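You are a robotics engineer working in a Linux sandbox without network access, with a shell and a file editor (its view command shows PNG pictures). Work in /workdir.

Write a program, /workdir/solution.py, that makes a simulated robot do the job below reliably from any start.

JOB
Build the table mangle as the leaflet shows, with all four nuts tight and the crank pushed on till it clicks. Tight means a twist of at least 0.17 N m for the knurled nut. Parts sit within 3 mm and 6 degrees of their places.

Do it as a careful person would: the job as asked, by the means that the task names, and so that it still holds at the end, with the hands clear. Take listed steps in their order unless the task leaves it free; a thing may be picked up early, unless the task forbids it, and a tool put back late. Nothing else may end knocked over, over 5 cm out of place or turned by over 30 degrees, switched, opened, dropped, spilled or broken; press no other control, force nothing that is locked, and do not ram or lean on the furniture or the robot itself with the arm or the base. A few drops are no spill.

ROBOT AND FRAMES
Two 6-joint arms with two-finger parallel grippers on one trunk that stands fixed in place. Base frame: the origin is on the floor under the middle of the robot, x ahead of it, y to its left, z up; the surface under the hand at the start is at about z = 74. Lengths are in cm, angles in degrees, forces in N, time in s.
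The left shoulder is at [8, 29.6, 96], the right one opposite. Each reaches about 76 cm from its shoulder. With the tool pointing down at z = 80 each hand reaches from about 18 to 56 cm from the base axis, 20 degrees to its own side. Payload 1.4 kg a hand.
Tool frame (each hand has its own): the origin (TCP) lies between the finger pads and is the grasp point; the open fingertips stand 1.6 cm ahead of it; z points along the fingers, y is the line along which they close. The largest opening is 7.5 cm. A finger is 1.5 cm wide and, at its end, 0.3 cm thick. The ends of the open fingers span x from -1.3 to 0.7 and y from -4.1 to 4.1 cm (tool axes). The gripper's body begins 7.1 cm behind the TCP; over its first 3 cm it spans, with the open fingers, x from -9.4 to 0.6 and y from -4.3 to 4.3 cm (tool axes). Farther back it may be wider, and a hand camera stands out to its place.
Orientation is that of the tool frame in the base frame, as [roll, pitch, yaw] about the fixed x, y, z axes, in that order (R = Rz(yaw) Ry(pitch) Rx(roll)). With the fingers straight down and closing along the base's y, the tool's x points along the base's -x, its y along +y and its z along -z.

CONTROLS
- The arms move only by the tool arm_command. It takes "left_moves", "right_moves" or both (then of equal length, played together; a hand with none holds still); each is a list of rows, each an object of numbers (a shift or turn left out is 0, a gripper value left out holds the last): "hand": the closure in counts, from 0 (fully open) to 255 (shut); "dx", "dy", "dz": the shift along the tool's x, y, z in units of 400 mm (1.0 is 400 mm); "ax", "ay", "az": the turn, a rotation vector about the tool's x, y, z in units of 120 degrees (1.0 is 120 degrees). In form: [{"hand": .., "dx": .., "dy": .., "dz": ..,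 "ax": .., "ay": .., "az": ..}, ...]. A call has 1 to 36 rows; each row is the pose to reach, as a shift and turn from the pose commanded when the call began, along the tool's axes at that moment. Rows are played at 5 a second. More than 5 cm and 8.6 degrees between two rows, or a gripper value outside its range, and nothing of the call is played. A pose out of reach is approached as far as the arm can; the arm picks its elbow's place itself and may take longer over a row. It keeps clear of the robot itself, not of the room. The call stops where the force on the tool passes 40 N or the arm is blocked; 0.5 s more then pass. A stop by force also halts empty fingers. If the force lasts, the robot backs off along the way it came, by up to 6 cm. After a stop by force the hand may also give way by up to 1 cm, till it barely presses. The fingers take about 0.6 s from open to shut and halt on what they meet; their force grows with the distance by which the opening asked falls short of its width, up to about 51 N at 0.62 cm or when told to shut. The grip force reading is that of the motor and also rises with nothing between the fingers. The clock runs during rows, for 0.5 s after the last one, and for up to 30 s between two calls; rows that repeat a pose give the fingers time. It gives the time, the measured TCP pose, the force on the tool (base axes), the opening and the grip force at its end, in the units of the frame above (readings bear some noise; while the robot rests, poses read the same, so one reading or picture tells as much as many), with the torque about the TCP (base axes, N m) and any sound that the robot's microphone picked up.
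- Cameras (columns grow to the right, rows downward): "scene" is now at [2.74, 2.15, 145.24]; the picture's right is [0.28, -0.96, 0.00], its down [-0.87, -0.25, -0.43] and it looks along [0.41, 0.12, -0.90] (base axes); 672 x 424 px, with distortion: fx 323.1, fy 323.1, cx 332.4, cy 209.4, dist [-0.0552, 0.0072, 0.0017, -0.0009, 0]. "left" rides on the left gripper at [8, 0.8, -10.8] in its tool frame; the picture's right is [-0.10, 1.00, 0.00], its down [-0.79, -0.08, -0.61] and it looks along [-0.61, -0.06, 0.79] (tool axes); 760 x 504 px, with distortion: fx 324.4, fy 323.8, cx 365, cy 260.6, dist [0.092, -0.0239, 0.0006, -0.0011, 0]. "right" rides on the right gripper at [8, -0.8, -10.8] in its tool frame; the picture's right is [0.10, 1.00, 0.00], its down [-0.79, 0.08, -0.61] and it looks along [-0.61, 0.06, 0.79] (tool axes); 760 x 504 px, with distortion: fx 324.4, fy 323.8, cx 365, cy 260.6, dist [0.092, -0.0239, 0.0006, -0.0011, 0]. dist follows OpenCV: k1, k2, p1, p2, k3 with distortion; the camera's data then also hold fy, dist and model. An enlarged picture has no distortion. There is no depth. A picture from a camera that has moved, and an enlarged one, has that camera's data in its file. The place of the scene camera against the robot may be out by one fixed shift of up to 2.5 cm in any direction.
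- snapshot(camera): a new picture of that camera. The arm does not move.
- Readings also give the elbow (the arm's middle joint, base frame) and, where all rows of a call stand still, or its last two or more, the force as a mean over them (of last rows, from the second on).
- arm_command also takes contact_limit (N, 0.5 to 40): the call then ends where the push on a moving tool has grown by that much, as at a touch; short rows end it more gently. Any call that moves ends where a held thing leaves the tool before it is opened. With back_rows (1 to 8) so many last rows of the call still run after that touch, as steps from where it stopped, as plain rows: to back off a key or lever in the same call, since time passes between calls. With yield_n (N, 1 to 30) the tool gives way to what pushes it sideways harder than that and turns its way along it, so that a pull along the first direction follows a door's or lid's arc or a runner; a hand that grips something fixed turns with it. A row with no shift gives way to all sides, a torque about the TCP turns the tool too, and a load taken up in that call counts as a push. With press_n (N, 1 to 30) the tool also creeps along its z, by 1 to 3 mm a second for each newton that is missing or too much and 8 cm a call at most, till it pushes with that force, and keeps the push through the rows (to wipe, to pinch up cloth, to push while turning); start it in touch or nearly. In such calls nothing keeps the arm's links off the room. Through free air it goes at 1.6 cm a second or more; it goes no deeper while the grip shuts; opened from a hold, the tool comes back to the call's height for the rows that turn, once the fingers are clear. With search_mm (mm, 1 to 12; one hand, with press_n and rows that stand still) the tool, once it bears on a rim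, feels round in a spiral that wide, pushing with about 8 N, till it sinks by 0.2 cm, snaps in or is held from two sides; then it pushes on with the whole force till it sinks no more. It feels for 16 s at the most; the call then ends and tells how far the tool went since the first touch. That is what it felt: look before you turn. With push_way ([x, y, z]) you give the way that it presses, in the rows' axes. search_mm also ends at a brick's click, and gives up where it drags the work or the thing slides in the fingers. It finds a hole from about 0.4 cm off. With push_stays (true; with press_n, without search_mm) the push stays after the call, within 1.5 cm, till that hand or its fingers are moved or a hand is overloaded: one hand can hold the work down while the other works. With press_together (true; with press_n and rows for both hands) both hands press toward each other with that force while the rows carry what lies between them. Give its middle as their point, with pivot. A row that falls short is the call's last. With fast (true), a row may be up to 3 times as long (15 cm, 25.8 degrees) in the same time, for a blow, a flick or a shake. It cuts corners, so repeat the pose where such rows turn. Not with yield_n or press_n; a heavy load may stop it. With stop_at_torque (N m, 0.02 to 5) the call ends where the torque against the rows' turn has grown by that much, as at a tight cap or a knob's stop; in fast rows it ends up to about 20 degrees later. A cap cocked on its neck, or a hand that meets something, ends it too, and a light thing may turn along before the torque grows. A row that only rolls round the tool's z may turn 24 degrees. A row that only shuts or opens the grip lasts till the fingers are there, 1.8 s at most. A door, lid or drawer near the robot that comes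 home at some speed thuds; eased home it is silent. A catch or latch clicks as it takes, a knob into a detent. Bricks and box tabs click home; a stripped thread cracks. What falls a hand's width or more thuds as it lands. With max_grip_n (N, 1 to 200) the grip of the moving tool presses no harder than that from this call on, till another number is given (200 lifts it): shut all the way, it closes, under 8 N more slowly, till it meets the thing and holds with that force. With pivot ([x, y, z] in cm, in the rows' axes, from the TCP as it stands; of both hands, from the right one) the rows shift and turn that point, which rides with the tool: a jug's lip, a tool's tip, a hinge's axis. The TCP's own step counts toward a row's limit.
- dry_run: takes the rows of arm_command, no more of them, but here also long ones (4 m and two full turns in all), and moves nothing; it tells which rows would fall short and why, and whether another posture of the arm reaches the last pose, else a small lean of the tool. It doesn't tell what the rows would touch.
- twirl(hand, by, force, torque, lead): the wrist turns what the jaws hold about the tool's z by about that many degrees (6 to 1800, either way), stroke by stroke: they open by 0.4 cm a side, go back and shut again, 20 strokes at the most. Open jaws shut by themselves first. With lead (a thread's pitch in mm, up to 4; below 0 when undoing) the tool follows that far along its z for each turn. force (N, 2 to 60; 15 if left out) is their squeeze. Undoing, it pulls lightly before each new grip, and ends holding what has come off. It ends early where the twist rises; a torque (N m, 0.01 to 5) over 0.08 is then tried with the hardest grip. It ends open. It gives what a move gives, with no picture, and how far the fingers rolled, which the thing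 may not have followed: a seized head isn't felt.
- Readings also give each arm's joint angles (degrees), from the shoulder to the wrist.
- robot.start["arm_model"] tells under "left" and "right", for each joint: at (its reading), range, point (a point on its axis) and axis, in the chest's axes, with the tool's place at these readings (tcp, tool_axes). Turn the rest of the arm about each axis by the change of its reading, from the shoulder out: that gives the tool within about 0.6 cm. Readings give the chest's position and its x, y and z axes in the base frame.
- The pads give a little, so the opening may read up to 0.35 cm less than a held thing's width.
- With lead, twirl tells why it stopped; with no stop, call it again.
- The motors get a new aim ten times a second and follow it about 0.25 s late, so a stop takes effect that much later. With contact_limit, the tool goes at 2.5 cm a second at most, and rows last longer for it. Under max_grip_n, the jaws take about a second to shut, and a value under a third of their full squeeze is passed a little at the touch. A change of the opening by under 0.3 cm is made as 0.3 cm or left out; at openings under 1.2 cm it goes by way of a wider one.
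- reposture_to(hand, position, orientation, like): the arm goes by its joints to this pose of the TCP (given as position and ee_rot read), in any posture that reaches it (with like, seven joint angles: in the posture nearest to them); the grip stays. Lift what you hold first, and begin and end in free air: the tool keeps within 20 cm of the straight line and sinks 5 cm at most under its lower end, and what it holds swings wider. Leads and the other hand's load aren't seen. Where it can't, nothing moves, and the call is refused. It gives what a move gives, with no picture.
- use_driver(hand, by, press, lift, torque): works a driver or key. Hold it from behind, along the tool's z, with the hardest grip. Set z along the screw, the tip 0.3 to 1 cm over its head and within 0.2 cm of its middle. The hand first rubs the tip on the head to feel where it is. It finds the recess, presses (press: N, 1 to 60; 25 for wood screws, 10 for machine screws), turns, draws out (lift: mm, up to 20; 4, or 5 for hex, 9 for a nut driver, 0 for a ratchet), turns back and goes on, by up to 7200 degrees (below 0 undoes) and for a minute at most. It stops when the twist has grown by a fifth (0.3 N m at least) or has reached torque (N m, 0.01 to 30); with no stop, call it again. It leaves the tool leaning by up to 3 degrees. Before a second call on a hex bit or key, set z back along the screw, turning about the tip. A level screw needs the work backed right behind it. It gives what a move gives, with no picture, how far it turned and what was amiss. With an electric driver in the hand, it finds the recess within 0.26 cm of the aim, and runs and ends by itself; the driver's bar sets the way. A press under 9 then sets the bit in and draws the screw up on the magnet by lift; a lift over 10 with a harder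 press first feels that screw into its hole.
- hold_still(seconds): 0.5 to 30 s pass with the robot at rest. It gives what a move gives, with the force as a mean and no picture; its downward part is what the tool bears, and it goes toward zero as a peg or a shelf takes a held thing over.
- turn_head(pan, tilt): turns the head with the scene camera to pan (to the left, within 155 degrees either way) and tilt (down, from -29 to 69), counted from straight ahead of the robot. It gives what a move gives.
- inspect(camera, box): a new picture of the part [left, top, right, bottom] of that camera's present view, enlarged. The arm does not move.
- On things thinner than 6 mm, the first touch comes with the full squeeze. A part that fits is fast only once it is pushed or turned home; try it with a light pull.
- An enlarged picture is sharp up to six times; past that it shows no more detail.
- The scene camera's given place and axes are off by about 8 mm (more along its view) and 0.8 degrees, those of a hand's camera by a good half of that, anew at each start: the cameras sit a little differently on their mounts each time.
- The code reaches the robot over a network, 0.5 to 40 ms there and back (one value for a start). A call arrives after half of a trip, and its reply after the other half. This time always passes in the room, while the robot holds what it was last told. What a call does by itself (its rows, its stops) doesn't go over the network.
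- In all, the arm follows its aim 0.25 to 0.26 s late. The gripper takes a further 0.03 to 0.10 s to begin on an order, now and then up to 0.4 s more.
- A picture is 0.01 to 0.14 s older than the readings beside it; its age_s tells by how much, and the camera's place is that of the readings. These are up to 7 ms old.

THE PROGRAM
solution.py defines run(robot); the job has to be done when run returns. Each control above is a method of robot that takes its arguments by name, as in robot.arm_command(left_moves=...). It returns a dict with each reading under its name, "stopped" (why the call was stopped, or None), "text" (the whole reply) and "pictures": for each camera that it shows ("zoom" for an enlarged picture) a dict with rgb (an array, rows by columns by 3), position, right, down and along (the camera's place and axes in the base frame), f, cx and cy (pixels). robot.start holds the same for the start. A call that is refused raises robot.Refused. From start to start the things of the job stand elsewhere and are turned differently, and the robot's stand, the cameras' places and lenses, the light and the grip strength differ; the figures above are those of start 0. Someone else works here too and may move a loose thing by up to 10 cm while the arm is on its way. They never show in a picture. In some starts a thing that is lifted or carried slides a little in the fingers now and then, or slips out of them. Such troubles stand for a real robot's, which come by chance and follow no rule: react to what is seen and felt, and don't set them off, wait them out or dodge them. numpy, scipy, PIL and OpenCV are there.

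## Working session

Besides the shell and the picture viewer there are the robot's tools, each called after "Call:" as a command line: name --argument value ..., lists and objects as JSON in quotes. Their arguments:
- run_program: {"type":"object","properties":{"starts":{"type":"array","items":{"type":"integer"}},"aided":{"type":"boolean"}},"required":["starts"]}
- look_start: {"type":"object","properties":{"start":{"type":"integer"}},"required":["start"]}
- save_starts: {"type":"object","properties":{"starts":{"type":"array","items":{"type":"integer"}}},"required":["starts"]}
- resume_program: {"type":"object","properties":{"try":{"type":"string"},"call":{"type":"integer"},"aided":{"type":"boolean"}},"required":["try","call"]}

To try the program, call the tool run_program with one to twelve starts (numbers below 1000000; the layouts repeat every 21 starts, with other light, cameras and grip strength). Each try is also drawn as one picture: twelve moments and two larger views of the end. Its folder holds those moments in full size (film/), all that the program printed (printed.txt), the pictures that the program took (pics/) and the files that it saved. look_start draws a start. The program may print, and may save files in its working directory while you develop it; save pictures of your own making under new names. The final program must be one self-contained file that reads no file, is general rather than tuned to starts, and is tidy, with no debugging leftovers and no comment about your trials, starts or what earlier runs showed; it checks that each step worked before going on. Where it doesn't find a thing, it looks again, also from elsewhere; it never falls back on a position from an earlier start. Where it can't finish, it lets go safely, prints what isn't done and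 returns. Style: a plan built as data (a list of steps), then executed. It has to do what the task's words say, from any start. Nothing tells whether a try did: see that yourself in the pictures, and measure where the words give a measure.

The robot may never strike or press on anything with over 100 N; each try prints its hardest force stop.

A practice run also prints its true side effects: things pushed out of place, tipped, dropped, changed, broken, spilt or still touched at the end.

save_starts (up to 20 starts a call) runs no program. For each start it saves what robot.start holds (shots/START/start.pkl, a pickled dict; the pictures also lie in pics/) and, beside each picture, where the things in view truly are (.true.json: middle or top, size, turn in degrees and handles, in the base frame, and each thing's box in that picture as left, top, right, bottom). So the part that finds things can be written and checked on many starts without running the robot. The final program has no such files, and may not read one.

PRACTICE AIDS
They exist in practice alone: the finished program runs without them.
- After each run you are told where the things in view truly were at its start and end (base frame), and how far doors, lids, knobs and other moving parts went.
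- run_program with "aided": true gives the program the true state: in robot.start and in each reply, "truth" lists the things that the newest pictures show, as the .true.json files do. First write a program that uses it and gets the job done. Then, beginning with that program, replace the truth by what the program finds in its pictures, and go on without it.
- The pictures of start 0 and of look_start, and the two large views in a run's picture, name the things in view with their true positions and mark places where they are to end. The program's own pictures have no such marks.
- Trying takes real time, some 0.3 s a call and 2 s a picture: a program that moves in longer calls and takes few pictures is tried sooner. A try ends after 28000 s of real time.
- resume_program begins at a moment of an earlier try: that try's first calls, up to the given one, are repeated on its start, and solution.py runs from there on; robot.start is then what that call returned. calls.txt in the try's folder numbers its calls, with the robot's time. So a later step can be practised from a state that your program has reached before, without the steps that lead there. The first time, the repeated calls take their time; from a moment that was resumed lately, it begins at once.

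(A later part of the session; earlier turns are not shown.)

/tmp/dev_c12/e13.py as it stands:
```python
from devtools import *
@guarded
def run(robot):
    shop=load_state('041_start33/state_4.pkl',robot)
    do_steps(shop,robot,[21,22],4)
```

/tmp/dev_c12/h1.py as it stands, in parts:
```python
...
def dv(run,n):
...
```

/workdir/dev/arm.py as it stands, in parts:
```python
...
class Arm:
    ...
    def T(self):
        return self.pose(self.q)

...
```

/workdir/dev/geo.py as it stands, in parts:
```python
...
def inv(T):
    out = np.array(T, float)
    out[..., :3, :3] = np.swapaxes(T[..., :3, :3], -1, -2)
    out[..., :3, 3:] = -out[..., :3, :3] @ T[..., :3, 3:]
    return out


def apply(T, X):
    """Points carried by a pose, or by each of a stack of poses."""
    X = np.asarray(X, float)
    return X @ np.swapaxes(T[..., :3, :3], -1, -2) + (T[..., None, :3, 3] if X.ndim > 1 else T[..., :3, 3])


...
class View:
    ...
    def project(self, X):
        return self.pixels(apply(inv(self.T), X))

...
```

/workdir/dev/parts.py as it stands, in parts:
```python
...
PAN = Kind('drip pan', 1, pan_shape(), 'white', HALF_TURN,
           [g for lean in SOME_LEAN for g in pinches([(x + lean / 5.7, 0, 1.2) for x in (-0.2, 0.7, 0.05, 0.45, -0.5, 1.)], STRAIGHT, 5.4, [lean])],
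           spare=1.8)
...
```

```bash
cd /workdir/dev; cat see.py; cat u1.py; cat e11.py e13.py
```

```text
from arm import *

# ---------------------------------------------------------------- finding things in pictures

# Least and greatest brightness, redness, yellowness and hue of each paint, counted from those of the table.
PAINTS = {'table': ((-0.9, -0.07, -0.09, -9), (0.6, 0.045, 0.055, 9)),
          'red': ((-1.9, 0.62, 0.2, 0), (0, 1.5, 0.8, 0.8)),
          'black': ((-3, -0.1, -0.15, -9), (-0.6, 0.28, 0.28, 9)),
          'steel': ((-3, -0.1, -0.15, -9), (-0.42, 0.24, 0.3, 9)),
          'cream': ((-0.7, 0, 0.04, 0), (0.7, 0.22, 0.32, 9)),
          'white': ((-0.6, 0.015, 0.025, 0), (0.7, 0.19, 0.21, 9)),
          'pine': ((-0.5, 0.12, 0.28, 0), (0.5, 0.35, 0.56, 9)),
          'oak': ((-0.9, 0.3, 0.4, 1.1), (0.2, 0.55, 0.75, 2)),
          'brown': ((-2, 0.25, 0.2, 0.74), (-0.25, 0.7, 0.8, 1.2)),
          'brass': ((-2, -0.1, 0.48, 1.9), (0.6, 0.75, 2.5, 99))}
PALE = ('table', 'white', 'cream')


def level(T):
    """x, y and yaw of a pose."""
    return np.array([T[0, 3], T[1, 3], heading(T[:, 0])])


def on_table(place):
    return shift(place[0], place[1], TABLE) @ turn_z(place[2])


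def raised(T, height):
    return shift(z=height) @ T


def slid_toward(view, shape, T, point, firmness):
    """A pose slid along the line of sight till the shape's middle is nearest to a point; heights count firmness times."""
    ray, weights = apply(T, shape.centre) - view.T[:3, 3], np.array([1, 1, firmness ** 2])
    return shift(*ray * ((point - view.T[:3, 3]) * weights @ ray / (ray * weights @ ray) - 1)) @ T


def best_fit(views, shape, starts, hold, tolerance, cover=(), keep=6, fine=0.06, anchor=None):
    """Fits a shape from the most promising starting poses, held to each of them or to one anchor.

    Returns the score, the pose and its information."""
    if len(starts) > keep:
        starts = sorted(starts, key=lambda T: -edge_score(views, shape, T, tolerance, cover, 120))[:keep]
    reaches, priors = np.geomspace(3 * tolerance, 2.5 * fine, 4), [(T if anchor is None else anchor, hold) for T in starts]
    fits = [fit_pose(views, shape, T, reaches, prior, cover, 300)[0] for T, prior in zip(starts, priors)]
    k = int(np.argmax([edge_score(views, shape, T, fine, cover) for T in fits])) if len(fits) > 1 else 0
    T, information = fit_pose(views, shape, fits[k], (2.5 * fine, 1.7 * fine), priors[k], cover, 900)
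    return edge_score(views, shape, T, fine, cover), T, information


def stitch(wide, pictures, f=880.):
    """One sharp view from enlarged parts of a wide picture, evened out in brightness."""
    views, whole = [View(p) for p in pictures], View(wide)
    lo = np.min([-v.c * f / v.f for v in views], 0)
    size = tuple(int(n) for n in np.max([(v.size - 1 - v.c) * f / v.f for v in views], 0) - lo)
    total, weight = np.zeros(size[::-1] + (3,), np.float32), np.zeros(size[::-1], np.float32)
    glare = np.zeros(size[::-1], bool)
    for v in views:
        uv = np.stack(np.meshgrid(*[np.arange(10, n - 10, 6.) for n in v.size]), -1)
        a = sample(cv2.blur(v.rgb, (7, 7)), uv) + 1.
        b = sample(cv2.blur(whole.rgb, (3, 3)), (uv - v.c) * whole.f / v.f + whole.c) + 1.
        usable = (np.maximum(a, b).max(-1) < 245) & (a.min(-1) > 40)
        gain = np.float32(0.85 * (np.median((b / a)[usable], 0) if usable.sum() > 50 else 1))
        M = np.c_[np.eye(2) * f / v.f, -lo - v.c * f / v.f]
        inset = cv2.distanceTransform(np.pad(v.valid[1:-1, 1:-1], 1), cv2.DIST_L1, 3)
        w = cv2.warpAffine(inset.clip(0, 20) ** 2, M, size)
        total += cv2.warpAffine(v.rgb, M, size, flags=cv2.INTER_CUBIC, borderMode=cv2.BORDER_REPLICATE) * w[..., None] * gain
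        weight += w
        glare |= cv2.warpAffine(v.glare.astype(np.uint8), M, size) > 0
    rgb = (total / np.maximum(weight, 1e-3)[..., None]).clip(0, 255).astype(np.uint8)
    view = View(dict(pictures[0], rgb=rgb, f=f, cx=-lo[0], cy=-lo[1]))
    view.valid, view.glare = (weight > 0.5).astype(np.uint8), glare
    return view


def table_grid(step, lo=(-25, -75), hi=(105, 115)):
    x, y = np.meshgrid(np.arange(lo[0], hi[0], step), np.arange(lo[1], hi[1], step), indexing='ij')
    return np.stack([x, y, 0 * x + TABLE], -1)


def lookup(image, uv):
    ij = np.round(uv).astype(int)
    return image[..., np.clip(ij[..., 1], 0, image.shape[-2] - 1), np.clip(ij[..., 0], 0, image.shape[-1] - 1)]


class Scan:
    """A view made ready for searching: colours against the table's, and edges sorted by direction."""

    def __init__(self, view, region, tint=None):
        """region holds points that lie mostly on the table; tint is the table's colour in this camera, if known."""
        self.view, self.eye = view, view.T[:3, 3]
        self.hidden = view.valid == 0
        self.hide_all(view.cover)
        uv = view.project(region)
        uv = uv[view.inside(uv) & ~lookup(self.hidden, uv)]
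        tones = lookup(view.tones(1.2).transpose(2, 0, 1), uv).T if len(uv) > 30 else view.tones(1.2)[::4, ::4].reshape(-1, 3)
        bright = np.percentile(tones[:, 0], 80)
        tones = tones[tones[:, 0] >= bright - 0.7]
        bare = tones[tones[:, 2] <= (np.percentile(tones[:, 2], 10) if tint is None else tint[1]) + 0.05]
        self.white = np.median(bare, 0) if len(bare) > 0.04 * len(tones) else np.r_[bright + 0.15, tint]
        if tint is not None:
            self.white[1:] = (self.white[1:] + tint) / 2
        tones = view.tones(1.2) - self.white
        self.tones = np.dstack([tones, tones[..., 2] / np.maximum(tones[..., 1], 0.1)])
        self._paints, self._ridges = {}, {}

    def hide(self, shape, T, grow=2):
        self.hidden |= cv2.dilate(self.view.mask(shape, T), disc(grow)) > 0

    def hide_all(self, cover):
        for shape, T, grow in cover:
            self.hide(shape, T, 4 + (grow > 1) * grow * self.scale(apply(T, shape.centre)))

    def scale(self, point):
        """Pixels per centimetre at a point."""
        return self.view.f / max(3., apply(inv(self.view.T), point)[2])

    def paint(self, name):
        if name not in self._paints:
            mask = (cv2.inRange(self.tones, *PAINTS[name]) > 0) | (self.view.glare & (name in PALE))
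            if name == 'steel':
                width = int(5 * self.scale(self.view.on_plane(self.view.size / 2, TABLE)))
                mask &= cv2.morphologyEx(self.tones[..., 0].copy(), cv2.MORPH_BLACKHAT, np.ones((width, width))) > 0.35
            self._paints[name] = mask
        return self._paints[name]

    def keep_to(self, outline):
        """Hides what lies beyond an outline on the table."""
        size = self.view.size
        uv = np.stack(np.meshgrid(np.arange(0, size[0], 4.), np.arange(0, size[1], 4.)), -1)
        beyond = inset(outline, self.view.on_plane(uv + 1.5, TABLE)) < 0.4
        self.hidden |= beyond.repeat(4, 0).repeat(4, 1)[:size[1], :size[0]]

    def ridges(self, pixels):
        """For eight directions, the strength of the best edge within so many pixels."""
        pixels = max(1, round(pixels))
        if pixels not in self._ridges:
            image = self.view.tones(1.2)
            gx, gy = cv2.Sobel(image, -1, 1, 0, scale=0.25), cv2.Sobel(image, -1, 0, 1, scale=0.25)
            xx, yy, xy = (gx * gx).sum(2), (gy * gy).sum(2), (gx * gy).sum(2)
            strength, angle = (xx + yy) / (xx + yy + 0.1 ** 2), np.arctan2(2 * xy, xx - yy)
            self._ridges[pixels] = np.array([
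                cv2.dilate((255 * strength * np.maximum(np.cos(angle - k * np.pi / 4), 0) ** 2).astype(np.uint8), disc(pixels))
                for k in range(8)])
        return self._ridges[pixels]

    def table(self):
        """The outline of the table's top, as far as it shows."""
        grid = table_grid(0.5)
        uv = self.view.project(grid)
        bare = lookup(self.paint('table') & ~self.hidden, uv) & self.view.inside(uv)
        _, labels, sizes, _ = cv2.connectedComponentsWithStats(cv2.morphologyEx(bare.astype(np.uint8), cv2.MORPH_OPEN, disc(3)))
        areas = np.r_[0, sizes[1:, cv2.CC_STAT_AREA]]
        near = np.unique(labels[cv2.dilate((labels == np.argmax(areas)).astype(np.uint8), np.ones((81, 81))) > 0])
        return cv2.convexHull(grid[np.isin(labels, near[areas[near] > 400])][:, :2].astype(np.float32))[:, 0]

    def candidates(self, kind, spots, tolerance, count, tip):
        """The poses of a kind, standing on some spots, whose outline and paint agree best with the picture."""
        view, shape, found = self.view, kind.shape, []
        paint = np.where(self.hidden, 0.55, self.paint(kind.paint)).astype(np.float32)
        solids = [s for s in shape.solids if s.tag not in ('shaft', 'handle', 'stud', 'spacer', 'peg')]
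        rng = np.random.default_rng(0)
        weights = np.array([np.prod(np.sort(np.ptp(s.corners, axis=0))[1:]) for s in solids])
        inner = np.array([0.3 * s.corners.mean(0) + 0.7 * rng.dirichlet(np.full(len(s.corners), 0.1)) @ s.corners
                          for s in rng.choice(solids, 24, p=weights / weights.sum())])
        patches = np.unique(np.floor(spots[:, :2] / max(10, shape.radius)), axis=0, return_inverse=True)[1].ravel()
        for way, rest in enumerate(kind.rests):
            for yaw in kind.yaws(rest, min(20., math.degrees(1.6 * tolerance / shape.radius))):
                R = set_down(shape, tip @ turn_z(yaw) @ rest)
                share = lookup(paint, view.project(spots[:, None] + apply(R, inner))).mean(1)
                for patch in np.unique(patches[share > 0.5]):
                    k = np.nonzero((share > 0.5) & (patches == patch))[0]
                    middle = spots[k].mean(0)
                    index = shape.outline(apply(inv(R), self.eye - middle))[0]
                    index = index[np.linspace(0, len(index) - 1, 70).astype(int)]
                    points = apply(R, shape.points[index])
                    step = view.project(middle + points + 0.05 * shape.tangents[index] @ R[:3, :3].T) - view.project(middle + points)
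                    direction = np.round(np.arctan2(step[:, 0], -step[:, 1]) * 8 / np.pi).astype(int) % 8
                    ij = np.clip(view.project(spots[k, None] + points).round(), 0, view.size - 1).astype(int)
                    edges = self.ridges(tolerance * self.scale(spots.mean(0)))[direction, ij[..., 1], ij[..., 0]] / 255
                    score = np.where(self.hidden[ij[..., 1], ij[..., 0]], 0.4, edges).mean(1) * (0.5 + share[k] / 2)
                    if kind.small:
                        uv = view.project(middle + points)
                        rays = circle(1, n=16)
                        rim = uv[np.argmax(uv @ rays.T, 0)] + rays * 0.45 * self.scale(middle) - view.project(middle)
                        score *= 1 - 0.8 * lookup(paint, view.project(spots[k, None]) + rim).mean(1)
                    found += [(score[i], way, shift(*spots[k[i]]) @ R) for i in np.argsort(-score)[:1 if kind.small else 2]]
        chosen, ways = [], set()
        for score, way, T in sorted(found, key=lambda f: -f[0]):
            new = kind.small and way not in ways and score > 0.15
            if new or len(chosen) < count and not any(likeness(kind, T, U) < 3.5 * tolerance for U in chosen):
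                chosen.append(T)
                ways.add(way)
        return chosen

    def agreement(self, kind, T, tolerance):
        """How well a kind at a pose explains the edges and the paint in the picture (0 to 1), and how much of it shows."""
        view, shape = self.view, kind.shape
        t, whole = Trace(view, shape, T, 2.5 * tolerance), len(shape.outline(apply(inv(T), self.eye))[0])
        if t.n < 10:
            return 0., 0.
        shown = ~lookup(self.hidden, t.uv)
        weights = (0.5 + 0.5 * t.contour) * shown
        edges = weights @ t.support(T, tolerance) / max(weights.sum(), 1.)
        mask = view.mask(shape, T)
        x, y, w, h = cv2.boundingRect(cv2.dilate(mask, np.ones((31, 31))))
        mask, paint, open_ = (a[y:y + h, x:x + w] for a in (mask, self.paint(kind.paint), ~self.hidden))
        within, rim = (mask > 0) & open_, (cv2.dilate(mask, disc(min(15, 0.5 * t.scale))) > mask) & open_
        fill, spill = paint[within].sum() / (within.sum() + 1), paint[rim].sum() / (rim.sum() + 1)
        edges = edges ** 0.6 if kind is PAN else edges * (0.8 + 0.25 * bore_shows(view, T)) if kind is NUT else edges
        return edges * min(1., fill / 0.6) * max(0., 1 - 1.5 * spill * kind.small), shown.mean() * min(1., t.n / min(whole, 500))

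    def best(self, kind, spots, tolerance, count, tip=np.eye(4), height=0.1, tilt=0.5):
        """Things of a kind that may stand on some spots, the likeliest first."""
        things = []
        for T in self.candidates(kind, spots, tolerance, count, tip):
            hold = stiffness((1 + height, 1 + height, height), (tilt, tilt, 10), pose(T[:3, :3].T, kind.shape.centre))
            fine = max(0.04, 1.1 / self.scale(T[:3, 3]))
            T = best_fit([self.view], kind.shape, [T], hold, tolerance * 0.7, fine=fine)[1]
            score, shown = self.agreement(kind, T, fine)
            things.append(Thing(kind, T, score * min(1., 0.4 + shown) if shown > 0.25 else 0.))
        return sorted(things, key=lambda t: -t.score)

    def blobs(self, paint):
        """Places where a patch of some paint stands that may be a small part."""
        mask = self.paint(paint) & ~self.hidden
        mask = cv2.morphologyEx(cv2.morphologyEx(mask.astype(np.uint8), cv2.MORPH_CLOSE, disc(2)), cv2.MORPH_OPEN, disc(2.5))
        depth = cv2.GaussianBlur(cv2.distanceTransform(mask, cv2.DIST_L2, 3), (0, 0), 2)
        peaks = np.argwhere((depth == cv2.dilate(depth, disc(8))) & (depth > 2))
        peaks = peaks[np.argsort(-depth[tuple(peaks.T)])]
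        out = []
        for (v, u), point in zip(peaks, self.view.on_plane(peaks[:, ::-1], TABLE + 1.3)):
            if 0.22 < depth[v, u] / self.scale(point) < 2 and all(np.linalg.norm(point - other) > 1.9 for other in out):
                out.append(point)
        return out[:14]


def true_level(view, things):
    """The pose of a camera, corrected in height and tilt so that some things lie flat on the table."""
    eye = shift(*view.T[:3, 3])
    information, pull = stiffness((0.01, 0.01, 2), (1, 1, 0.01)), np.zeros(6)
    for thing in things:
        T, known = fit_pose([view], thing.shape, thing.T, (0.5, 0.3, 0.2), (thing.T, stiffness(3, 5)), most=900)
        rest = min((on_table(level(T @ inv(R))) @ R for R in thing.kind.rests), key=lambda U: gap(U, T)[1])
        upright = adjoint(pose(rest))[2:5]
        weight = np.linalg.inv(upright @ np.linalg.inv(known) @ upright.T + np.diag([0.08, 0.004, 0.004]) ** 2)
        J = upright @ adjoint(inv(T) @ eye)
        information, pull = information + J.T @ weight @ J, pull + J.T @ weight @ upright @ untwist(inv(T) @ rest)
    return eye @ twist(np.linalg.solve(information, pull)) @ inv(eye) @ view.T


def inset(outline, points):
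    """How far points lie inside a convex outline."""
    sides = unit(np.roll(outline, -1, 0) - outline)
    normals = sides[:, ::-1] * (-1, 1)
    normals *= np.sign(normals[0] @ (outline.mean(0) - outline[0]))
    return (points[..., :2] @ normals.T - (outline * normals).sum(1)).min(-1)


def seat_misread(view, T):
    """Whether the shading of a wooden bearing shows its round seat on the face that the pose has flat, or the other way."""
    eye = apply(inv(T), view.T[:3, 3])
    ys, height = np.linspace(-0.62, 0.62, 13), WOOD_HEIGHT * (eye[2] > 0)
    if abs(unit(eye - (0, 0, height))[2]) < 0.45:
        return False
    patch = np.array([[(x, y, height) for x in np.linspace(-0.8, 0.8, 9)] for y in ys])
    light = np.log(sample(view.rgb.sum(2, dtype=np.float32), view.project(apply(T, patch))).mean(1) + 10)
    bend = np.std(light - np.polyval(np.polyfit(ys, light, 1), ys))
    trace('seat', height, bend * 100, light.std() * 100)  #DEV
    return bend < 0.012 and light.std() < 0.06 if height else bend > 0.035


def collar_misread(view, T):
    """Whether a nut shows the rim of its collar on the face that the pose has flat, or the other way."""
    eye = apply(inv(T), view.T[:3, 3])
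    if abs(unit(eye - NUT.shape.centre)[2]) < 0.5:
        return False
    rings = np.array([section(circle(r, n=24), 2, NUT.shape.hi[2] * (eye[2] > 0)) for r in np.arange(0.5, 0.96, 0.03)])
    tones = sample(view.tones(0.9), view.project(apply(T, rings)))
    rim = np.median(np.linalg.norm(tones[2:] - tones[:-2], axis=-1).max(0))
    trace('collar', eye[2] > 0, rim)  #DEV
    return rim > 0.22 if eye[2] > 0 else rim < 0.14


def bore_shows(view, T):
    """How clearly the bore of a nut stands out from the face round it (0 to 1)."""
    eye = apply(inv(T), view.T[:3, 3])
    if abs(unit(eye - NUT.shape.centre)[2]) < 0.35:
        return 0.6
    rings = np.array([section(circle(r, n=16), 2, NUT.shape.hi[2] * (eye[2] > 0)) for r in (0.18, 0.52)])
    bore, face = sample(view.tones(0.9), view.project(apply(T, rings)))
    return min(1., np.percentile(np.linalg.norm(bore - face, axis=1), 25) / 0.3)


def likeness(kind, A, B):
    """How far apart the corners of a kind lie in two poses, its symmetry allowed for."""
    corners = np.array([kind.shape.lo, kind.shape.hi, np.r_[kind.shape.lo[0], kind.shape.hi[1:]]])
    return np.linalg.norm(apply(A @ kind.turns, corners) - apply(B, corners), axis=2).max(1).min()
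import builtins
from h1 import *
class R: start={}
def st(path):
    shop=load_state(path,R)
    for a in shop.arms: a.reply={a.side+'_width':7.5}
    return shop
def rec(run):
    return pickle.load(open('/workdir/runs/'+run+'/rec.pkl','rb'))
def why(arm,q,relief,opening=7.5,margin=0.):
    T,balls=arm.pose(q),chain(arm.side,q)[1];_,fp,bp=hand(opening)
    def sl(X,r,ab=None): return float((X[...,2]-(r if ab is None else ab)-relief.under(X,r)).min())
    mine=np.concatenate([balls,apply(T,HAND_BALLS)],-2)
    return dict(f=sl(apply(T,fp),.1+margin),b=sl(balls,4.2+min(margin,1)),h=sl(apply(T,bp),.35+margin+min(margin,.25),.3+margin),lim=np.minimum(q-RANGES[:,0],RANGES[:,1]-q).min(),shy=np.linalg.norm(mine[:,None]-arm.other.balls(),axis=-1).min())
from devtools import *
@guarded
def run(robot):
    shop=Fitter(robot);DEV['shop']=shop
    shop.prepare();save_state(shop,'map')
    do_steps(shop,robot,range(len(PLAN)),9)
    shop.clear_hands()
    if robot.truth: truth(robot,'')
from devtools import *
@guarded
def run(robot):
    def off(p):
        return gap(load_state(p,robot).left.commanded,reading_pose(robot.start,'left'))[0]
    p=min(('047_start44/state_0.pkl','047_start49/state_0.pkl'),key=off)
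    shop=load_state(p,robot)
    do_steps(shop,robot,[1],6)
    if '44' in p:
        def crank():
            c=shop.find(CRANK)[0]; trace('crank at',c.centre,level(c.T))
            if not np.isfinite(shop.taking_cost(c,c.T,shop.relief(c))):
                shop.nudge(c); raise Trouble('nudged')
        shop.persist(crank,tries=5)
```

```bash
cd /workdir; ls runs | tail -30; grep -h "fitted drip pan" runs/04[4-9]*/printed.txt runs/04[4-9]*/*.log 2>/dev/null | head -60; cat L; cat dev/devtools.py | head -120
```

```text
043_start32
043_start33
043_start37
044_start22
044_start23
044_start26
044_start27
044_start28
044_start31
044_start38
044_start40
045_start38
046_start21
046_start24
046_start25
046_start29
046_start34
046_start35
046_start36
046_start39
047_start42
047_start43
047_start44
047_start46
047_start48
047_start49
047_start56
047_start60
048_start44
049_start49
#!/bin/bash
# L run-pattern from to [exclude-regex]
cd /workdir; d=$(ls -d runs/$1|tail -1); awk -v a=${2:-0} -v b=${3:-99999} '{n=substr($1,2)+0; if ($1 ~ /^c[0-9]+$/) on=(n>=a&&n<=b); if(on) print}' $d/log.txt | grep -v -e ' large ' -e ' sight ' | grep -E -v "${4:-XXXX}" | sed 's/-0\.00/0/g; s/0\.00/0/g; s/ 0\./ ./g; s/-0\./-./g; s/\[0\./[./g; s/wooden bearing/wood/; s/brass bearing/brass/; s/knurled nut/nut/; s/sag .*//' | cut -c1-${W:-170}
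from job import *
import pickle,time,os,traceback,io,json
np.set_printoptions(precision=2,suppress=True,linewidth=200)
UNITS=np.array([1,1,1,57.3,57.3,57.3])
DEV=dict(log=None,n=0,calls=0,t0=time.time(),robot=None)
def overlay(view,items):
    img=view.rgb.copy()
    for sh,T in items:
        t=Trace(view,sh,T,.1,in_sight(view,sh,T,(),700))
        for u,c in zip(t.uv,t.contour): cv2.circle(img,tuple(int(a) for a in np.round(u*16)),10,(0,255,0) if c else (0,255,255),-1,cv2.LINE_AA,4)
    return img
def trace(*a,view=None,items=()):
    if DEV['log'] is None: DEV['log']=open('log.txt','w');os.makedirs('dbg',exist_ok=True)
    def f(x):
        if isinstance(x,(float,np.floating)): return '%.2f'%x
        if isinstance(x,tuple): return '('+' '.join(map(f,x))+')'
        if isinstance(x,np.ndarray) and x.ndim==1: return '['+' '.join('%.2f'%v for v in x)+']'
        return str(x)
    s='c%d %s'%(DEV['calls'],' '.join(map(f,a)))
    if view is not None:
        DEV['n']+=1;s+=' #%d'%DEV['n'];cv2.imwrite('dbg/%03d.jpg'%DEV['n'],overlay(view,items)[...,::-1],[1,85])
        pickle.dump(dict(call=getattr(view,'call',None),T=view.T,f=view.f,c=view.c,tool=getattr(view,'tool',None),width=getattr(view,'width',None),items=[T for _,T in items],text=s),open('dbg/%03d.pkl'%DEV['n'],'wb'))
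    print(s,file=DEV['log'],flush=True)
class Counted:
    def __init__(s,r): s._r=r;s.start=r.start;s.Refused=r.Refused;s.truth={}
    def __getattr__(s,name):
        f=getattr(s._r,name)
        def g(**k):
            r=f(**k);DEV['calls']+=1;s.last=r
            if r.get('truth'): s.truth=r['truth']
            if r.get('stopped') or name in('twirl',) or any(w in r.get('text','') for w in('sound','click','thud','crack','heard','short','reach','clear','itself')): trace('REPLY',name,{a:b for a,b in k.items() if 'moves' not in a},' | '.join(l for l in r['text'].split('\n') if not l.startswith(('left_','right_','chest','head','truth','left joints','right joints')))[:600])
            return r
        return g
_look=Arm.look
def _look2(self,*a,**k):
    v=_look(self,*a,**k);v.call=DEV['calls'];v.width=self.opening;return v
Arm.look=_look2
NAMES={'mangle frame':FRAME,'coil spring':SPRING,'wide peg board':PEG_BOARD,**{k.name:k for k in PARTS}}
def from_truth(t):
    k=NAMES[t['name']];c=np.array(t['centre'])
    R=turn_z(t['yaw']-90) if 'roller' in k.name else turn_z(t['yaw'])
    return Thing(k,shift(*c)@R@shift(*-k.shape.centre))
class _P(pickle.Pickler):
    def persistent_id(s,o):
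        if isinstance(o,Kind): return ('kind',o.name)
        if isinstance(o,Counted): return ('robot',0)
        if isinstance(o,Shape):
            for k in PARTS+FIXTURES:
                if k.shape is o: return ('shape',k.name)
        if isinstance(o,type) and o.__module__==Shop.__module__: return ('class',o.__name__)
        if isinstance(o,dict) and 'pictures' in o and 'text' in o: return ('reply',0)
def save_state(shop,tag):
    shop.left.take_reply(shop.robot.hold_still(seconds=0.5))
    with open('state_%s.pkl'%tag,'wb') as f:
        _P(f).dump((DEV['calls'],shop))
    trace('STATE',tag,'t=%.0f'%shop.left.reply['t'],'real=%.0f'%(time.time()-DEV['t0']))
def load_state(path,robot):
    class U(pickle.Unpickler):
        def persistent_load(s,p):
            K={k.name:k for k in PARTS+FIXTURES}
            return {'kind':lambda:K[p[1]],'shape':lambda:K[p[1]].shape,'robot':lambda:robot,'class':lambda:globals()[p[1]],'reply':lambda:robot.start}[p[0]]()
    DEV['calls'],shop=U(open('/workdir/runs/'+path,'rb')).load();shop.__class__=Fitter;DEV['shop']=shop
    shop.ghosts=getattr(shop,'ghosts',[]);shop.dropped=getattr(shop,'dropped',False);shop.frame_in_scene=getattr(shop,'frame_in_scene',np.eye(4))
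    for a in shop.arms: a.shunned=getattr(a,'shunned',[]);a.clicked=getattr(a,'clicked',False);a.measured=reading_pose(robot.start,a.side) if a.side+'_position' in robot.start else a.measured
    if len(shop.left.errors)!=len(ERROR_MEAN):
        for a in shop.arms: a.errors=ERROR_MEAN*ERROR_SIGNS[a.side]
        shop.carry(fit_errors(shop.arms,shop.sightings))
    return shop
def upright(shop):
    for t in shop.of_kind(WOOD):
        if t.T[2,2]<-.5: t.T=WOOD.turned_over(t.T)
REC=[]
_play=Arm.play
def _play2(self,commands,*a,**k):
    r=_play(self,commands,*a,**k)
    REC.append((DEV['calls'],self.side,np.array(commands[-1]),self.measured,np.array(self['wrist_force']),np.array(self['torque']),self['width'],r))
    return r
Arm.play=_play2
def guarded(f):
    def run(robot):
        robot=Counted(robot)
        try: f(robot)
        except Exception: trace(traceback.format_exc())
        pickle.dump(REC,open('rec.pkl','wb'));trace('END real=%.0f'%(time.time()-DEV['t0']))
    return run
def dbg_view(run,n):
    import glob
    d=glob.glob('/workdir/runs/%03d_*'%run)[0];m=pickle.load(open(d+'/dbg/%03d.pkl'%n,'rb'))
    js=[(f,json.load(open(f))) for f in sorted(glob.glob(d+'/pics/*_zoom.json'))]
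    ref=cv2.imread(d+'/dbg/%03d.jpg'%n).astype(float)
    c=[(np.abs(cv2.imread(f[:-4]+'png')-ref).mean(),f,j) for f,j in js if abs(j['f']-m['f'])<.6 and abs(j['cx']-m['c'][0])<.6 and abs(j['cy']-m['c'][1])<.6]
    _,f,j=min(c,key=lambda x:x[0]);v=View(dict(j,rgb=cv2.imread(f[:-4]+'png')[...,::-1]),m['T'])
    v.tool,v.items,v.width,v.file=m['tool'],m['items'],m['width'],f
    if v.tool is not None: v.cover=[(hand(v.width)[0],v.tool,.12)]
    return v
def truth(robot,*names,fresh=True):
    t=robot.snapshot(camera='scene')['truth'] if fresh else robot.truth;F=[x for x in t if x['name']=='mangle frame'][0];c=np.array(F['centre'])-(0,0,10.7)
    yaw=F['yaw'] if 'shop' not in DEV or abs(wrap(F['yaw']-level(DEV['shop'].frame.T)[2]))<90 else F['yaw']+180
    for x in t:
        if any(n in x['name'] for n in names):
            p=apply(turn_z(-yaw),np.array(x['centre'])-c)
            if abs(p[1])<11 and abs(p[0])<26: trace('  TRUE',x['name'],p,wrap(x['yaw']-yaw),'tilt',x.get('tilt'),np.array(x.get('foot_top_z',[74,74]))-74)
def frame_truth(shop,T):
    if not shop.robot.truth: return []
    F=[x for x in shop.robot.snapshot(camera='scene')['truth'] if x['name']=='mangle frame'][0];c=apply(T,FRAME.shape.centre)
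    return ['TRUE',np.array(F['centre'])-c,(F['yaw']-level(T)[2]+90)%180-90,'tilt',F.get('tilt')]
_gauge=Fitter.gauge
def _gauge2(self,arm,first):
    _gauge(self,arm,first);t=self.robot.truth;th=arm.held
    F=[x for x in t if x['name']=='mangle frame'] if t else []
    c=[x for x in t if NAMES.get(x['name']) is th.kind] if F else []
    if c:
        F=F[0];yaw=F['yaw']+180*(abs(wrap(F['yaw']-level(self.frame.T)[2]))>90);mine=apply(inv(self.frame.T),th.centre)
        e=min([mine-apply(turn_z(-yaw),np.array(x['centre'])-F['centre']+(0,0,10.7)) for x in c],key=np.linalg.norm);trace('  ERR',th.kind.name,e,'tilt',np.degrees(np.arccos(abs(th.T[2,2]))),[x.get('tilt') for x in c])
Fitter.gauge=_gauge2
def do_steps(shop,robot,steps,tries=4):
    for i in steps:
        trace('STEP',i,PLAN[i].action,PLAN[i].kind.name)
        try: shop.persist(getattr(shop,PLAN[i].action),PLAN[i],tries=tries)
        except Exception as e:
```

```bash
cd /workdir; for d in runs/04[3-9]*; do grep -h "fitted drip pan" $d/log.txt 2>/dev/null | sed "s|^|$(basename $d) |" | cut -c1-130; done; grep -h '"drip pan"' -A12 shots/0/pics/*scene*.true.json | head -40; cat dev/h1.py | head -40
```

```text
043_start30 c550 fitted drip pan 0.63 [0.01 -0.06 0.04 -0.07 -0.28 -0.18] #145
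043_start33 c282 fitted drip pan 0.63 [-0.05 -0.06 0.04 -0.16 -0.61 -0.10] #68
043_start37 c251 fitted drip pan 0.62 [0.02 -0.02 0.06 1.35 0.03 0.03] #65
044_start22 c292 fitted drip pan 0.62 [0.02 0.02 0.20 1.21 -0.16 0.30] #62
044_start23 c401 fitted drip pan 0.49 [-0.00 -0.13 0.63 0.18 0.24 0.46] #68
044_start23 c405 fitted drip pan 0.50 [-0.03 -0.05 0.91 0.55 0.32 0.31] #71
044_start23 c409 fitted drip pan 0.53 [0.02 -0.16 0.67 -0.64 0.35 0.56] #74
044_start23 c442 fitted drip pan 0.65 [-0.02 -0.04 -0.00 0.50 -0.14 -0.08] #97
044_start26 c232 fitted drip pan 0.60 [0.00 0.08 0.35 0.58 -0.23 -0.30] #50
044_start26 c236 fitted drip pan 0.53 [-0.05 0.08 0.26 -2.20 0.15 -0.29] #53
044_start27 c238 fitted drip pan 0.65 [0.00 -0.03 -0.02 0.20 -0.18 -0.11] #50
044_start28 c261 fitted drip pan 0.51 [-0.07 0.07 0.35 -0.84 0.04 -1.09] #59
044_start31 c336 fitted drip pan 0.58 [-0.01 -0.01 -0.02 -0.07 -0.16 -0.15] #65
044_start38 c199 fitted drip pan 0.49 [0.01 0.11 0.41 0.96 -0.03 -1.02] #53
044_start38 c203 fitted drip pan 0.46 [0.01 0.09 0.26 1.22 -0.72 -0.42] #56
044_start38 c207 fitted drip pan 0.45 [-0.01 0.10 0.26 1.26 -0.91 -0.23] #59
044_start38 c238 fitted drip pan 0.52 [0.02 -0.01 0.35 1.45 0.09 -0.48] #82
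044_start38 c242 fitted drip pan 0.45 [0.03 -0.00 0.34 1.53 -0.64 0.13] #85
044_start38 c246 fitted drip pan 0.43 [0.01 -0.02 0.33 1.58 -0.43 0.16] #88
044_start38 c293 fitted drip pan 0.49 [0.04 0.20 0.26 -1.36 0.18 0.48] #126
044_start40 c321 fitted drip pan 0.61 [0.02 -0.06 0.08 0.28 -0.08 -0.13] #68
045_start38 c208 fitted drip pan 0.64 [0.05 -0.05 0.06 -0.22 -0.37 0.01] #23
046_start21 c314 fitted drip pan 0.62 [-0.00 0.10 0.24 6.67 -0.06 -0.15] #62
046_start21 c318 fitted drip pan 0.51 [-0.03 -0.03 0.14 0.82 -0.95 0.55] #65
046_start21 c322 fitted drip pan 0.52 [0.02 0.12 0.31 6.21 -0.17 -0.19] #68
046_start21 c365 fitted drip pan 0.48 [-0.01 -0.16 -0.09 0.38 0.24 0.16] #91
046_start24 c314 fitted drip pan 0.63 [0.04 0.01 0.04 -0.14 -0.14 0.03] #62
046_start25 c207 fitted drip pan 0.63 [-0.05 -0.13 0.06 -0.48 -0.78 -0.10] #47
046_start34 c789 fitted drip pan 0.64 [-0.03 -0.06 0.04 -0.15 -0.40 -0.02] #137
046_start35 c381 fitted drip pan 0.45 [0.02 -0.07 0.07 3.92 -0.26 0.17] #71
046_start35 c385 fitted drip pan 0.57 [-0.04 0.07 0.25 0.31 -0.60 0.07] #74
046_start35 c389 fitted drip pan 0.46 [0.02 -0.05 0.01 -0.20 -0.63 -0.01] #77
046_start35 c440 fitted drip pan 0.48 [-0.01 -0.00 0.22 -0.47 0.36 -0.29] #109
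046_start35 c444 fitted drip pan 0.54 [0.03 0.03 0.24 -0.15 -0.19 0.40] #112
046_start35 c448 fitted drip pan 0.54 [-0.00 0.00 0.08 0.23 -0.29 -0.01] #115
046_start35 c488 fitted drip pan 0.44 [0.04 -0.06 0.12 3.78 -0.07 0.30] #138
046_start35 c492 fitted drip pan 0.54 [-0.09 0.06 0.24 0.04 0.29 -0.25] #141
046_start35 c496 fitted drip pan 0.54 [-0.02 0.05 0.23 -0.06 0.41 -0.22] #144
046_start35 c533 fitted drip pan 0.53 [0.01 -0.00 0.17 3.03 -0.06 0.09] #167
046_start35 c537 fitted drip pan 0.52 [-0.09 -0.15 0.14 -0.09 -1.10 -0.56] #170
046_start35 c541 fitted drip pan 0.51 [-0.00 -0.14 0.19 0.36 -0.08 -0.10] #173
046_start35 c579 fitted drip pan 0.51 [0.04 -0.06 0.01 0.49 -0.87 0.25] #196
046_start36 c333 fitted drip pan 0.58 [0.02 0.11 0.09 1.45 0.06 -0.24] #62
046_start39 c272 fitted drip pan 0.62 [0.02 -0.09 0.03 0.30 -0.42 -0.18] #57
047_start42 c404 fitted drip pan 0.58 [-0.04 -0.02 0.07 -0.18 -0.73 0.18] #74
047_start43 c348 fitted drip pan 0.60 [-0.02 0.06 0.08 -0.39 0.26 -0.19] #72
047_start44 c492 fitted drip pan 0.26 [0.02 -0.08 0.50 9.52 -0.11 -1.45] #84
047_start44 c496 fitted drip pan 0.61 [-0.01 -0.21 1.00 0.98 -0.25 0.25] #87
047_start44 c500 fitted drip pan 0.64 [0.04 -0.19 1.04 0.39 -0.32 0.40] #90
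047_start44 c541 fitted drip pan 0.66 [-0.03 -0.07 0.08 -3.05 -0.28 -0.18] #113
047_start44 c545 fitted drip pan 0.61 [0.06 -0.07 0.15 -0.25 0.45 -0.12] #116
047_start46 c243 fitted drip pan 0.63 [-0.06 -0.10 -0.03 -3.32 -0.10 -0.21] #59
047_start48 c403 fitted drip pan 0.63 [0.01 -0.03 0.07 0.48 -0.25 -0.31] #74
047_start49 c427 fitted drip pan 0.57 [0.11 -0.07 0.45 -9.77 0.76 -0.90] #104
047_start49 c431 fitted drip pan 0.45 [0.01 -0.03 0.66 -0.21 0.59 -1.39] #107
047_start49 c435 fitted drip pan 0.52 [0.01 -0.05 0.65 0.12 1.03 -1.05] #110
047_start49 c490 fitted drip pan 0.22 [0.06 0.11 0.30 -6.57 0.21 0.29] #143
047_start49 c494 fitted drip pan 0.20 [0.08 0.05 0.02 -0.31 -0.56 0.74] #146
047_start49 c498 fitted drip pan 0.18 [-0.01 0.01 0.31 0.36 -0.73 0.60] #149
047_start56 c386 fitted drip pan 0.70 [-0.02 -0.07 0.11 0.29 0.07 -0.16] #68
047_start60 c235 fitted drip pan 0.68 [0.03 -0.06 -0.04 0.79 -0.35 -0.09] #52
048_start44 c445 fitted drip pan 0.67 [0.02 0.07 0.07 -0.31 0.23 -0.16] #32
049_start49 c409 fitted drip pan 0.54 [-0.01 0.10 0.33 6.39 -0.09 -0.25] #40
049_start49 c413 fitted drip pan 0.53 [0.03 0.12 0.38 -0.57 0.32 -0.11] #43
049_start49 c417 fitted drip pan 0.57 [0.00 0.13 0.23 0.10 0.33 -0.01] #46
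049_start49 c542 fitted drip pan 0.44 [-0.01 -0.06 0.16 -2.73 -0.05 -0.58] #124
049_start49 c546 fitted drip pan 0.61 [0.03 -0.16 0.30 -0.66 0.55 0.24] #127
049_start49 c550 fitted drip pan 0.58 [-0.06 -0.10 0.31 -0.31 -0.42 -0.22] #130
049_start49 c650 fitted drip pan 0.64 [-0.01 -0.11 0.23 -7.05 -0.38 -0.14] #188
049_start49 c654 fitted drip pan 0.53 [-0.02 -0.13 0.33 0.20 0.30 0.06] #191
049_start49 c658 fitted drip pan 0.52 [-0.06 -0.15 0.37 -0.11 0.25 0.08] #194
049_start49 c799 fitted drip pan 0.42 [-0.01 0.13 0.52 10.40 -0.54 -0.30] #290
049_start49 c803 fitted drip pan 0.45 [-0.12 0.10 0.04 -0.20 -1.32 -0.05] #293
049_start49 c807 fitted drip pan 0.47 [-0.00 0.14 0.53 0.09 -1.91 0.01] #296
049_start49 c977 fitted drip pan 0.61 [-0.03 -0.10 0.23 -7.12 -0.20 -0.23] #403
049_start49 c981 fitted drip pan 0.48 [-0.02 0.01 0.18 -1.41 0.50 0.16] #406
049_start49 c985 fitted drip pan 0.55 [0.05 -0.14 0.31 -0.15 0.38 0.10] #409
{"time_s": 0.0, "things": [{"name": "mangle frame", "centre": [53.8, 19.4, 84.7], "size": [30.0, 18.8, 21.4], "yaw": 178.0, "tilt": 0, "foot_top_z": [74.0, 95.4], "box": [278, 46, 381, 194]}, {"name": "drip pan", "centre": [40.2, 64.6, 75.0], "size": [20.0, 5.5, 2.0], "yaw": 13.0, "tilt": 0, "foot_top_z": [74.0, 76.0], "box": [163, 115, 182, 137]}, {"name": "drive roller", "centre": [45.3, 40.9, 77.4], "size": [5.0, 5.0, 31.6], "yaw": 93.0, "tilt": 90, "foot_top_z": [74.8, 80.0], "box": [221, 115, 266, 197]}, {"name": "top roller", "centre": [43.4, 49.5, 77.4], "size": [5.0, 5.0, 28.8], "yaw": -87.0, "tilt": 90, "foot_top_z": [74.8, 80.0], "box": [189, 105, 230, 190]}, {"name": "wooden bearing", "centre": [59.6, -6.9, 75.1], "size": [3.0, 2.8, 2.2], "yaw": 80.0, "tilt": 0, "foot_top_z": [74.0, 76.2], "box": [423, 138, 439, 154]}, {"name": "brass bearing",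 "centre": [46.0, -14.9, 76.1], "size": [3.0, 2.8, 4.2], "yaw": -130.0, "tilt": 0, "foot_top_z": [74.0, 78.2], "box": [445, 186, 464, 205]}, {"name": "coil spring", "centre": [47.6, 5.2, 75.3], "size": [1.8, 1.8, 2.6], "yaw": -57.0, "tilt": 0, "foot_top_z": [74.0, 76.6], "box": [374, 166, 382, 177]}, {"name": "feed board", "centre": [39.5, -12.0, 74.6], "size": [27.6, 4.8, 1.2], "yaw": -90.0, "tilt": 0, "foot_top_z": [74.0, 75.2], "box": [382, 194, 495, 241]}, {"name": "wooden bearing", "centre": [33.0, 30.3, 75.1], "size": [3.0, 2.8, 2.2], "yaw": -175.0, "tilt": 0, "foot_top_z": [74.0, 76.2], "box": [261, 189, 276, 204]}, {"name": "brass bearing", "centre": [45.7, -7.4, 76.1], "size": [3.0, 2.8, 4.2], "yaw": -3.0, "tilt": 0, "foot_top_z": [74.0, 78.2], "box": [417, 180, 433, 198]}, {"name": "coil spring", "centre": [24.3, -24.9, 76.2], "size": [1.8, 1.8, 2.6], "yaw": -39.0, "tilt": 0, "foot_top_z": [74.9, 77.5], "box": [481, 284, 494, 294]}, {"name": "feed board", "centre": [53.5, -12.0, 74.6], "size": [27.6, 4.8, 1.2], "yaw": -90.0, "tilt": 0, "foot_top_z": [74.0, 75.2], "box": [392, 150, 499, 191]}, {"name": "top rail", "centre": [24.8, 21.6, 75.9], "size": [27.6, 8.2, 3.8], "yaw": 92.0, "tilt": 0, "foot_top_z": [74.0, 77.8], "box": [230, 209, 350, 265]}, {"name": "knurled nut", "centre": [41.0, 6.1, 74.8], "size": [2.4, 2.4, 1.6], "yaw": 132.0, "tilt": 0, "foot_top_z": [74.0, 75.6], "box": [364, 188, 374, 198]}, {"name": "knurled nut", "centre": [34.9, -10.6, 75.1], "size": [2.4, 2.4, 1.6], "yaw": 97.0, "tilt": 90, "foot_top_z": [73.7, 76.6], "box": [425, 227, 435, 236]}, {"name": "knurled nut", "centre": [42.9, -24.3, 75.0], "size": [2.4, 2.4, 1.6], "yaw": 77.0, "tilt": 28, "foot_top_z": [73.6, 76.5], "box": [484, 211, 495, 220]}]}
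from devtools import *
import glob,sys
def dv(run,n):
    d='/workdir/runs/'+run;m=pickle.load(open(d+'/dbg/%03d.pkl'%n,'rb'))
    js=[(f,json.load(open(f))) for f in sorted(glob.glob(d+'/pics/*_zoom.json'))]
    ref=cv2.imread(d+'/dbg/%03d.jpg'%n).astype(float)
    c=[(np.abs(cv2.imread(f[:-4]+'png')-ref).mean(),f,j) for f,j in js if abs(j['f']-m['f'])<.6 and abs(j['cx']-m['c'][0])<.6 and abs(j['cy']-m['c'][1])<.6]
    _,f,j=min(c,key=lambda x:x[0]);v=View(dict(j,rgb=cv2.imread(f[:-4]+'png')[...,::-1]),m['T'])
    v.tool,v.items,v.width,v.file=m['tool'],m['items'],m['width'],f
    if v.tool is not None: v.cover=[(hand(v.width)[0],v.tool,.12)]
    return v
if __name__=='__main__':
  out=[]
  for run,n in [('037_start33',170),('037_start30',56),('037_start37',28),('037_start33',172),('037_start33',190),('037_start30',52)]:
    v=dv(run,n);tool_=next(t for t in (pickle.load(open('/workdir/runs/%s/dbg/%03d.pkl'%(run,k),'rb'))['tool'] for k in range(n,0,-1)) if t is not None)
    S=[box(-10, -7.3, -1.5, 1.5, -11.5, -8.6),box(-2, 7, -0.9, 0.9, -12.6, -11.2),box(6.8, 9.2, -1.8, 1.8, -12, -9.6),cone(2, (-4.4, 0), 2.8, 2.8, -14, -8.6, n=12)]
    if len(sys.argv)>1: S=eval(sys.argv[1])
    c=v.project(apply(tool_,(3,0,-11)));k=3
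    M=np.array([[k,0,250-k*c[0]],[0,k,250-k*c[1]]]);img=cv2.warpAffine((255*(v.rgb/255.)**.6).astype(np.uint8),M,(500,500),flags=cv2.INTER_CUBIC)
    for s in S:
        uv=(v.project(apply(tool_,s.corners))-c)*k+250
        for e in s.edges: cv2.line(img,tuple(int(a) for a in uv[e[0]]),tuple(int(a) for a in uv[e[1]]),(0,255,0),1,cv2.LINE_AA)
    out.append(img[...,::-1])
  cv2.imwrite('../pics/m.png',np.vstack([np.hstack(out[:3]),np.hstack(out[3:])]))
import builtins
builtins.UNITS=UNITS
builtins.trace=lambda *a,view=None,items=():print(*[round(x,2) if isinstance(x,float) else x for x in a]) if os.environ.get('V') else None
builtins.traceback=traceback
```

```bash
cd /workdir/dev; export PYTHONPATH=.:$PYTHONPATH; cat > w1.py <<'E'
from u1 import *
out=[]
for run,n in [('049_start49',43),('049_start49',191),('047_start60',52),('047_start56',68)]:
    v=dv(run,n);T=v.items[0]
    uv=v.project(apply(T,PAN.shape.corners));c=uv.mean(0);k=min(3,900/np.ptp(uv,axis=0).max())
    M=np.array([[k,0,450-k*c[0]],[0,k,350-k*c[1]]]);img=cv2.warpAffine(v.rgb,M,(900,700),flags=cv2.INTER_CUBIC)
    print(run,n,k,v.f,apply(inv(T),v.T[:3,3]))
    out.append(img[...,::-1])
cv2.imwrite('../pics/m.png',np.vstack([np.hstack(out[:2]),np.hstack(out[2:])]))
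E
rm -f ../pics/m.png; python3 w1.py
```

```text
049_start49 43 3 338.3 [-9.34 10.13 22.39]
049_start49 191 2.1341856856845363 338.3 [-6.04 -9.94 17.54]
047_start60 52 2.0358539548478416 338.3 [-7.82  1.09 16.02]
047_start56 68 1.2609202748562398 338.3 [-8.08  0.62 12.7 ]
```

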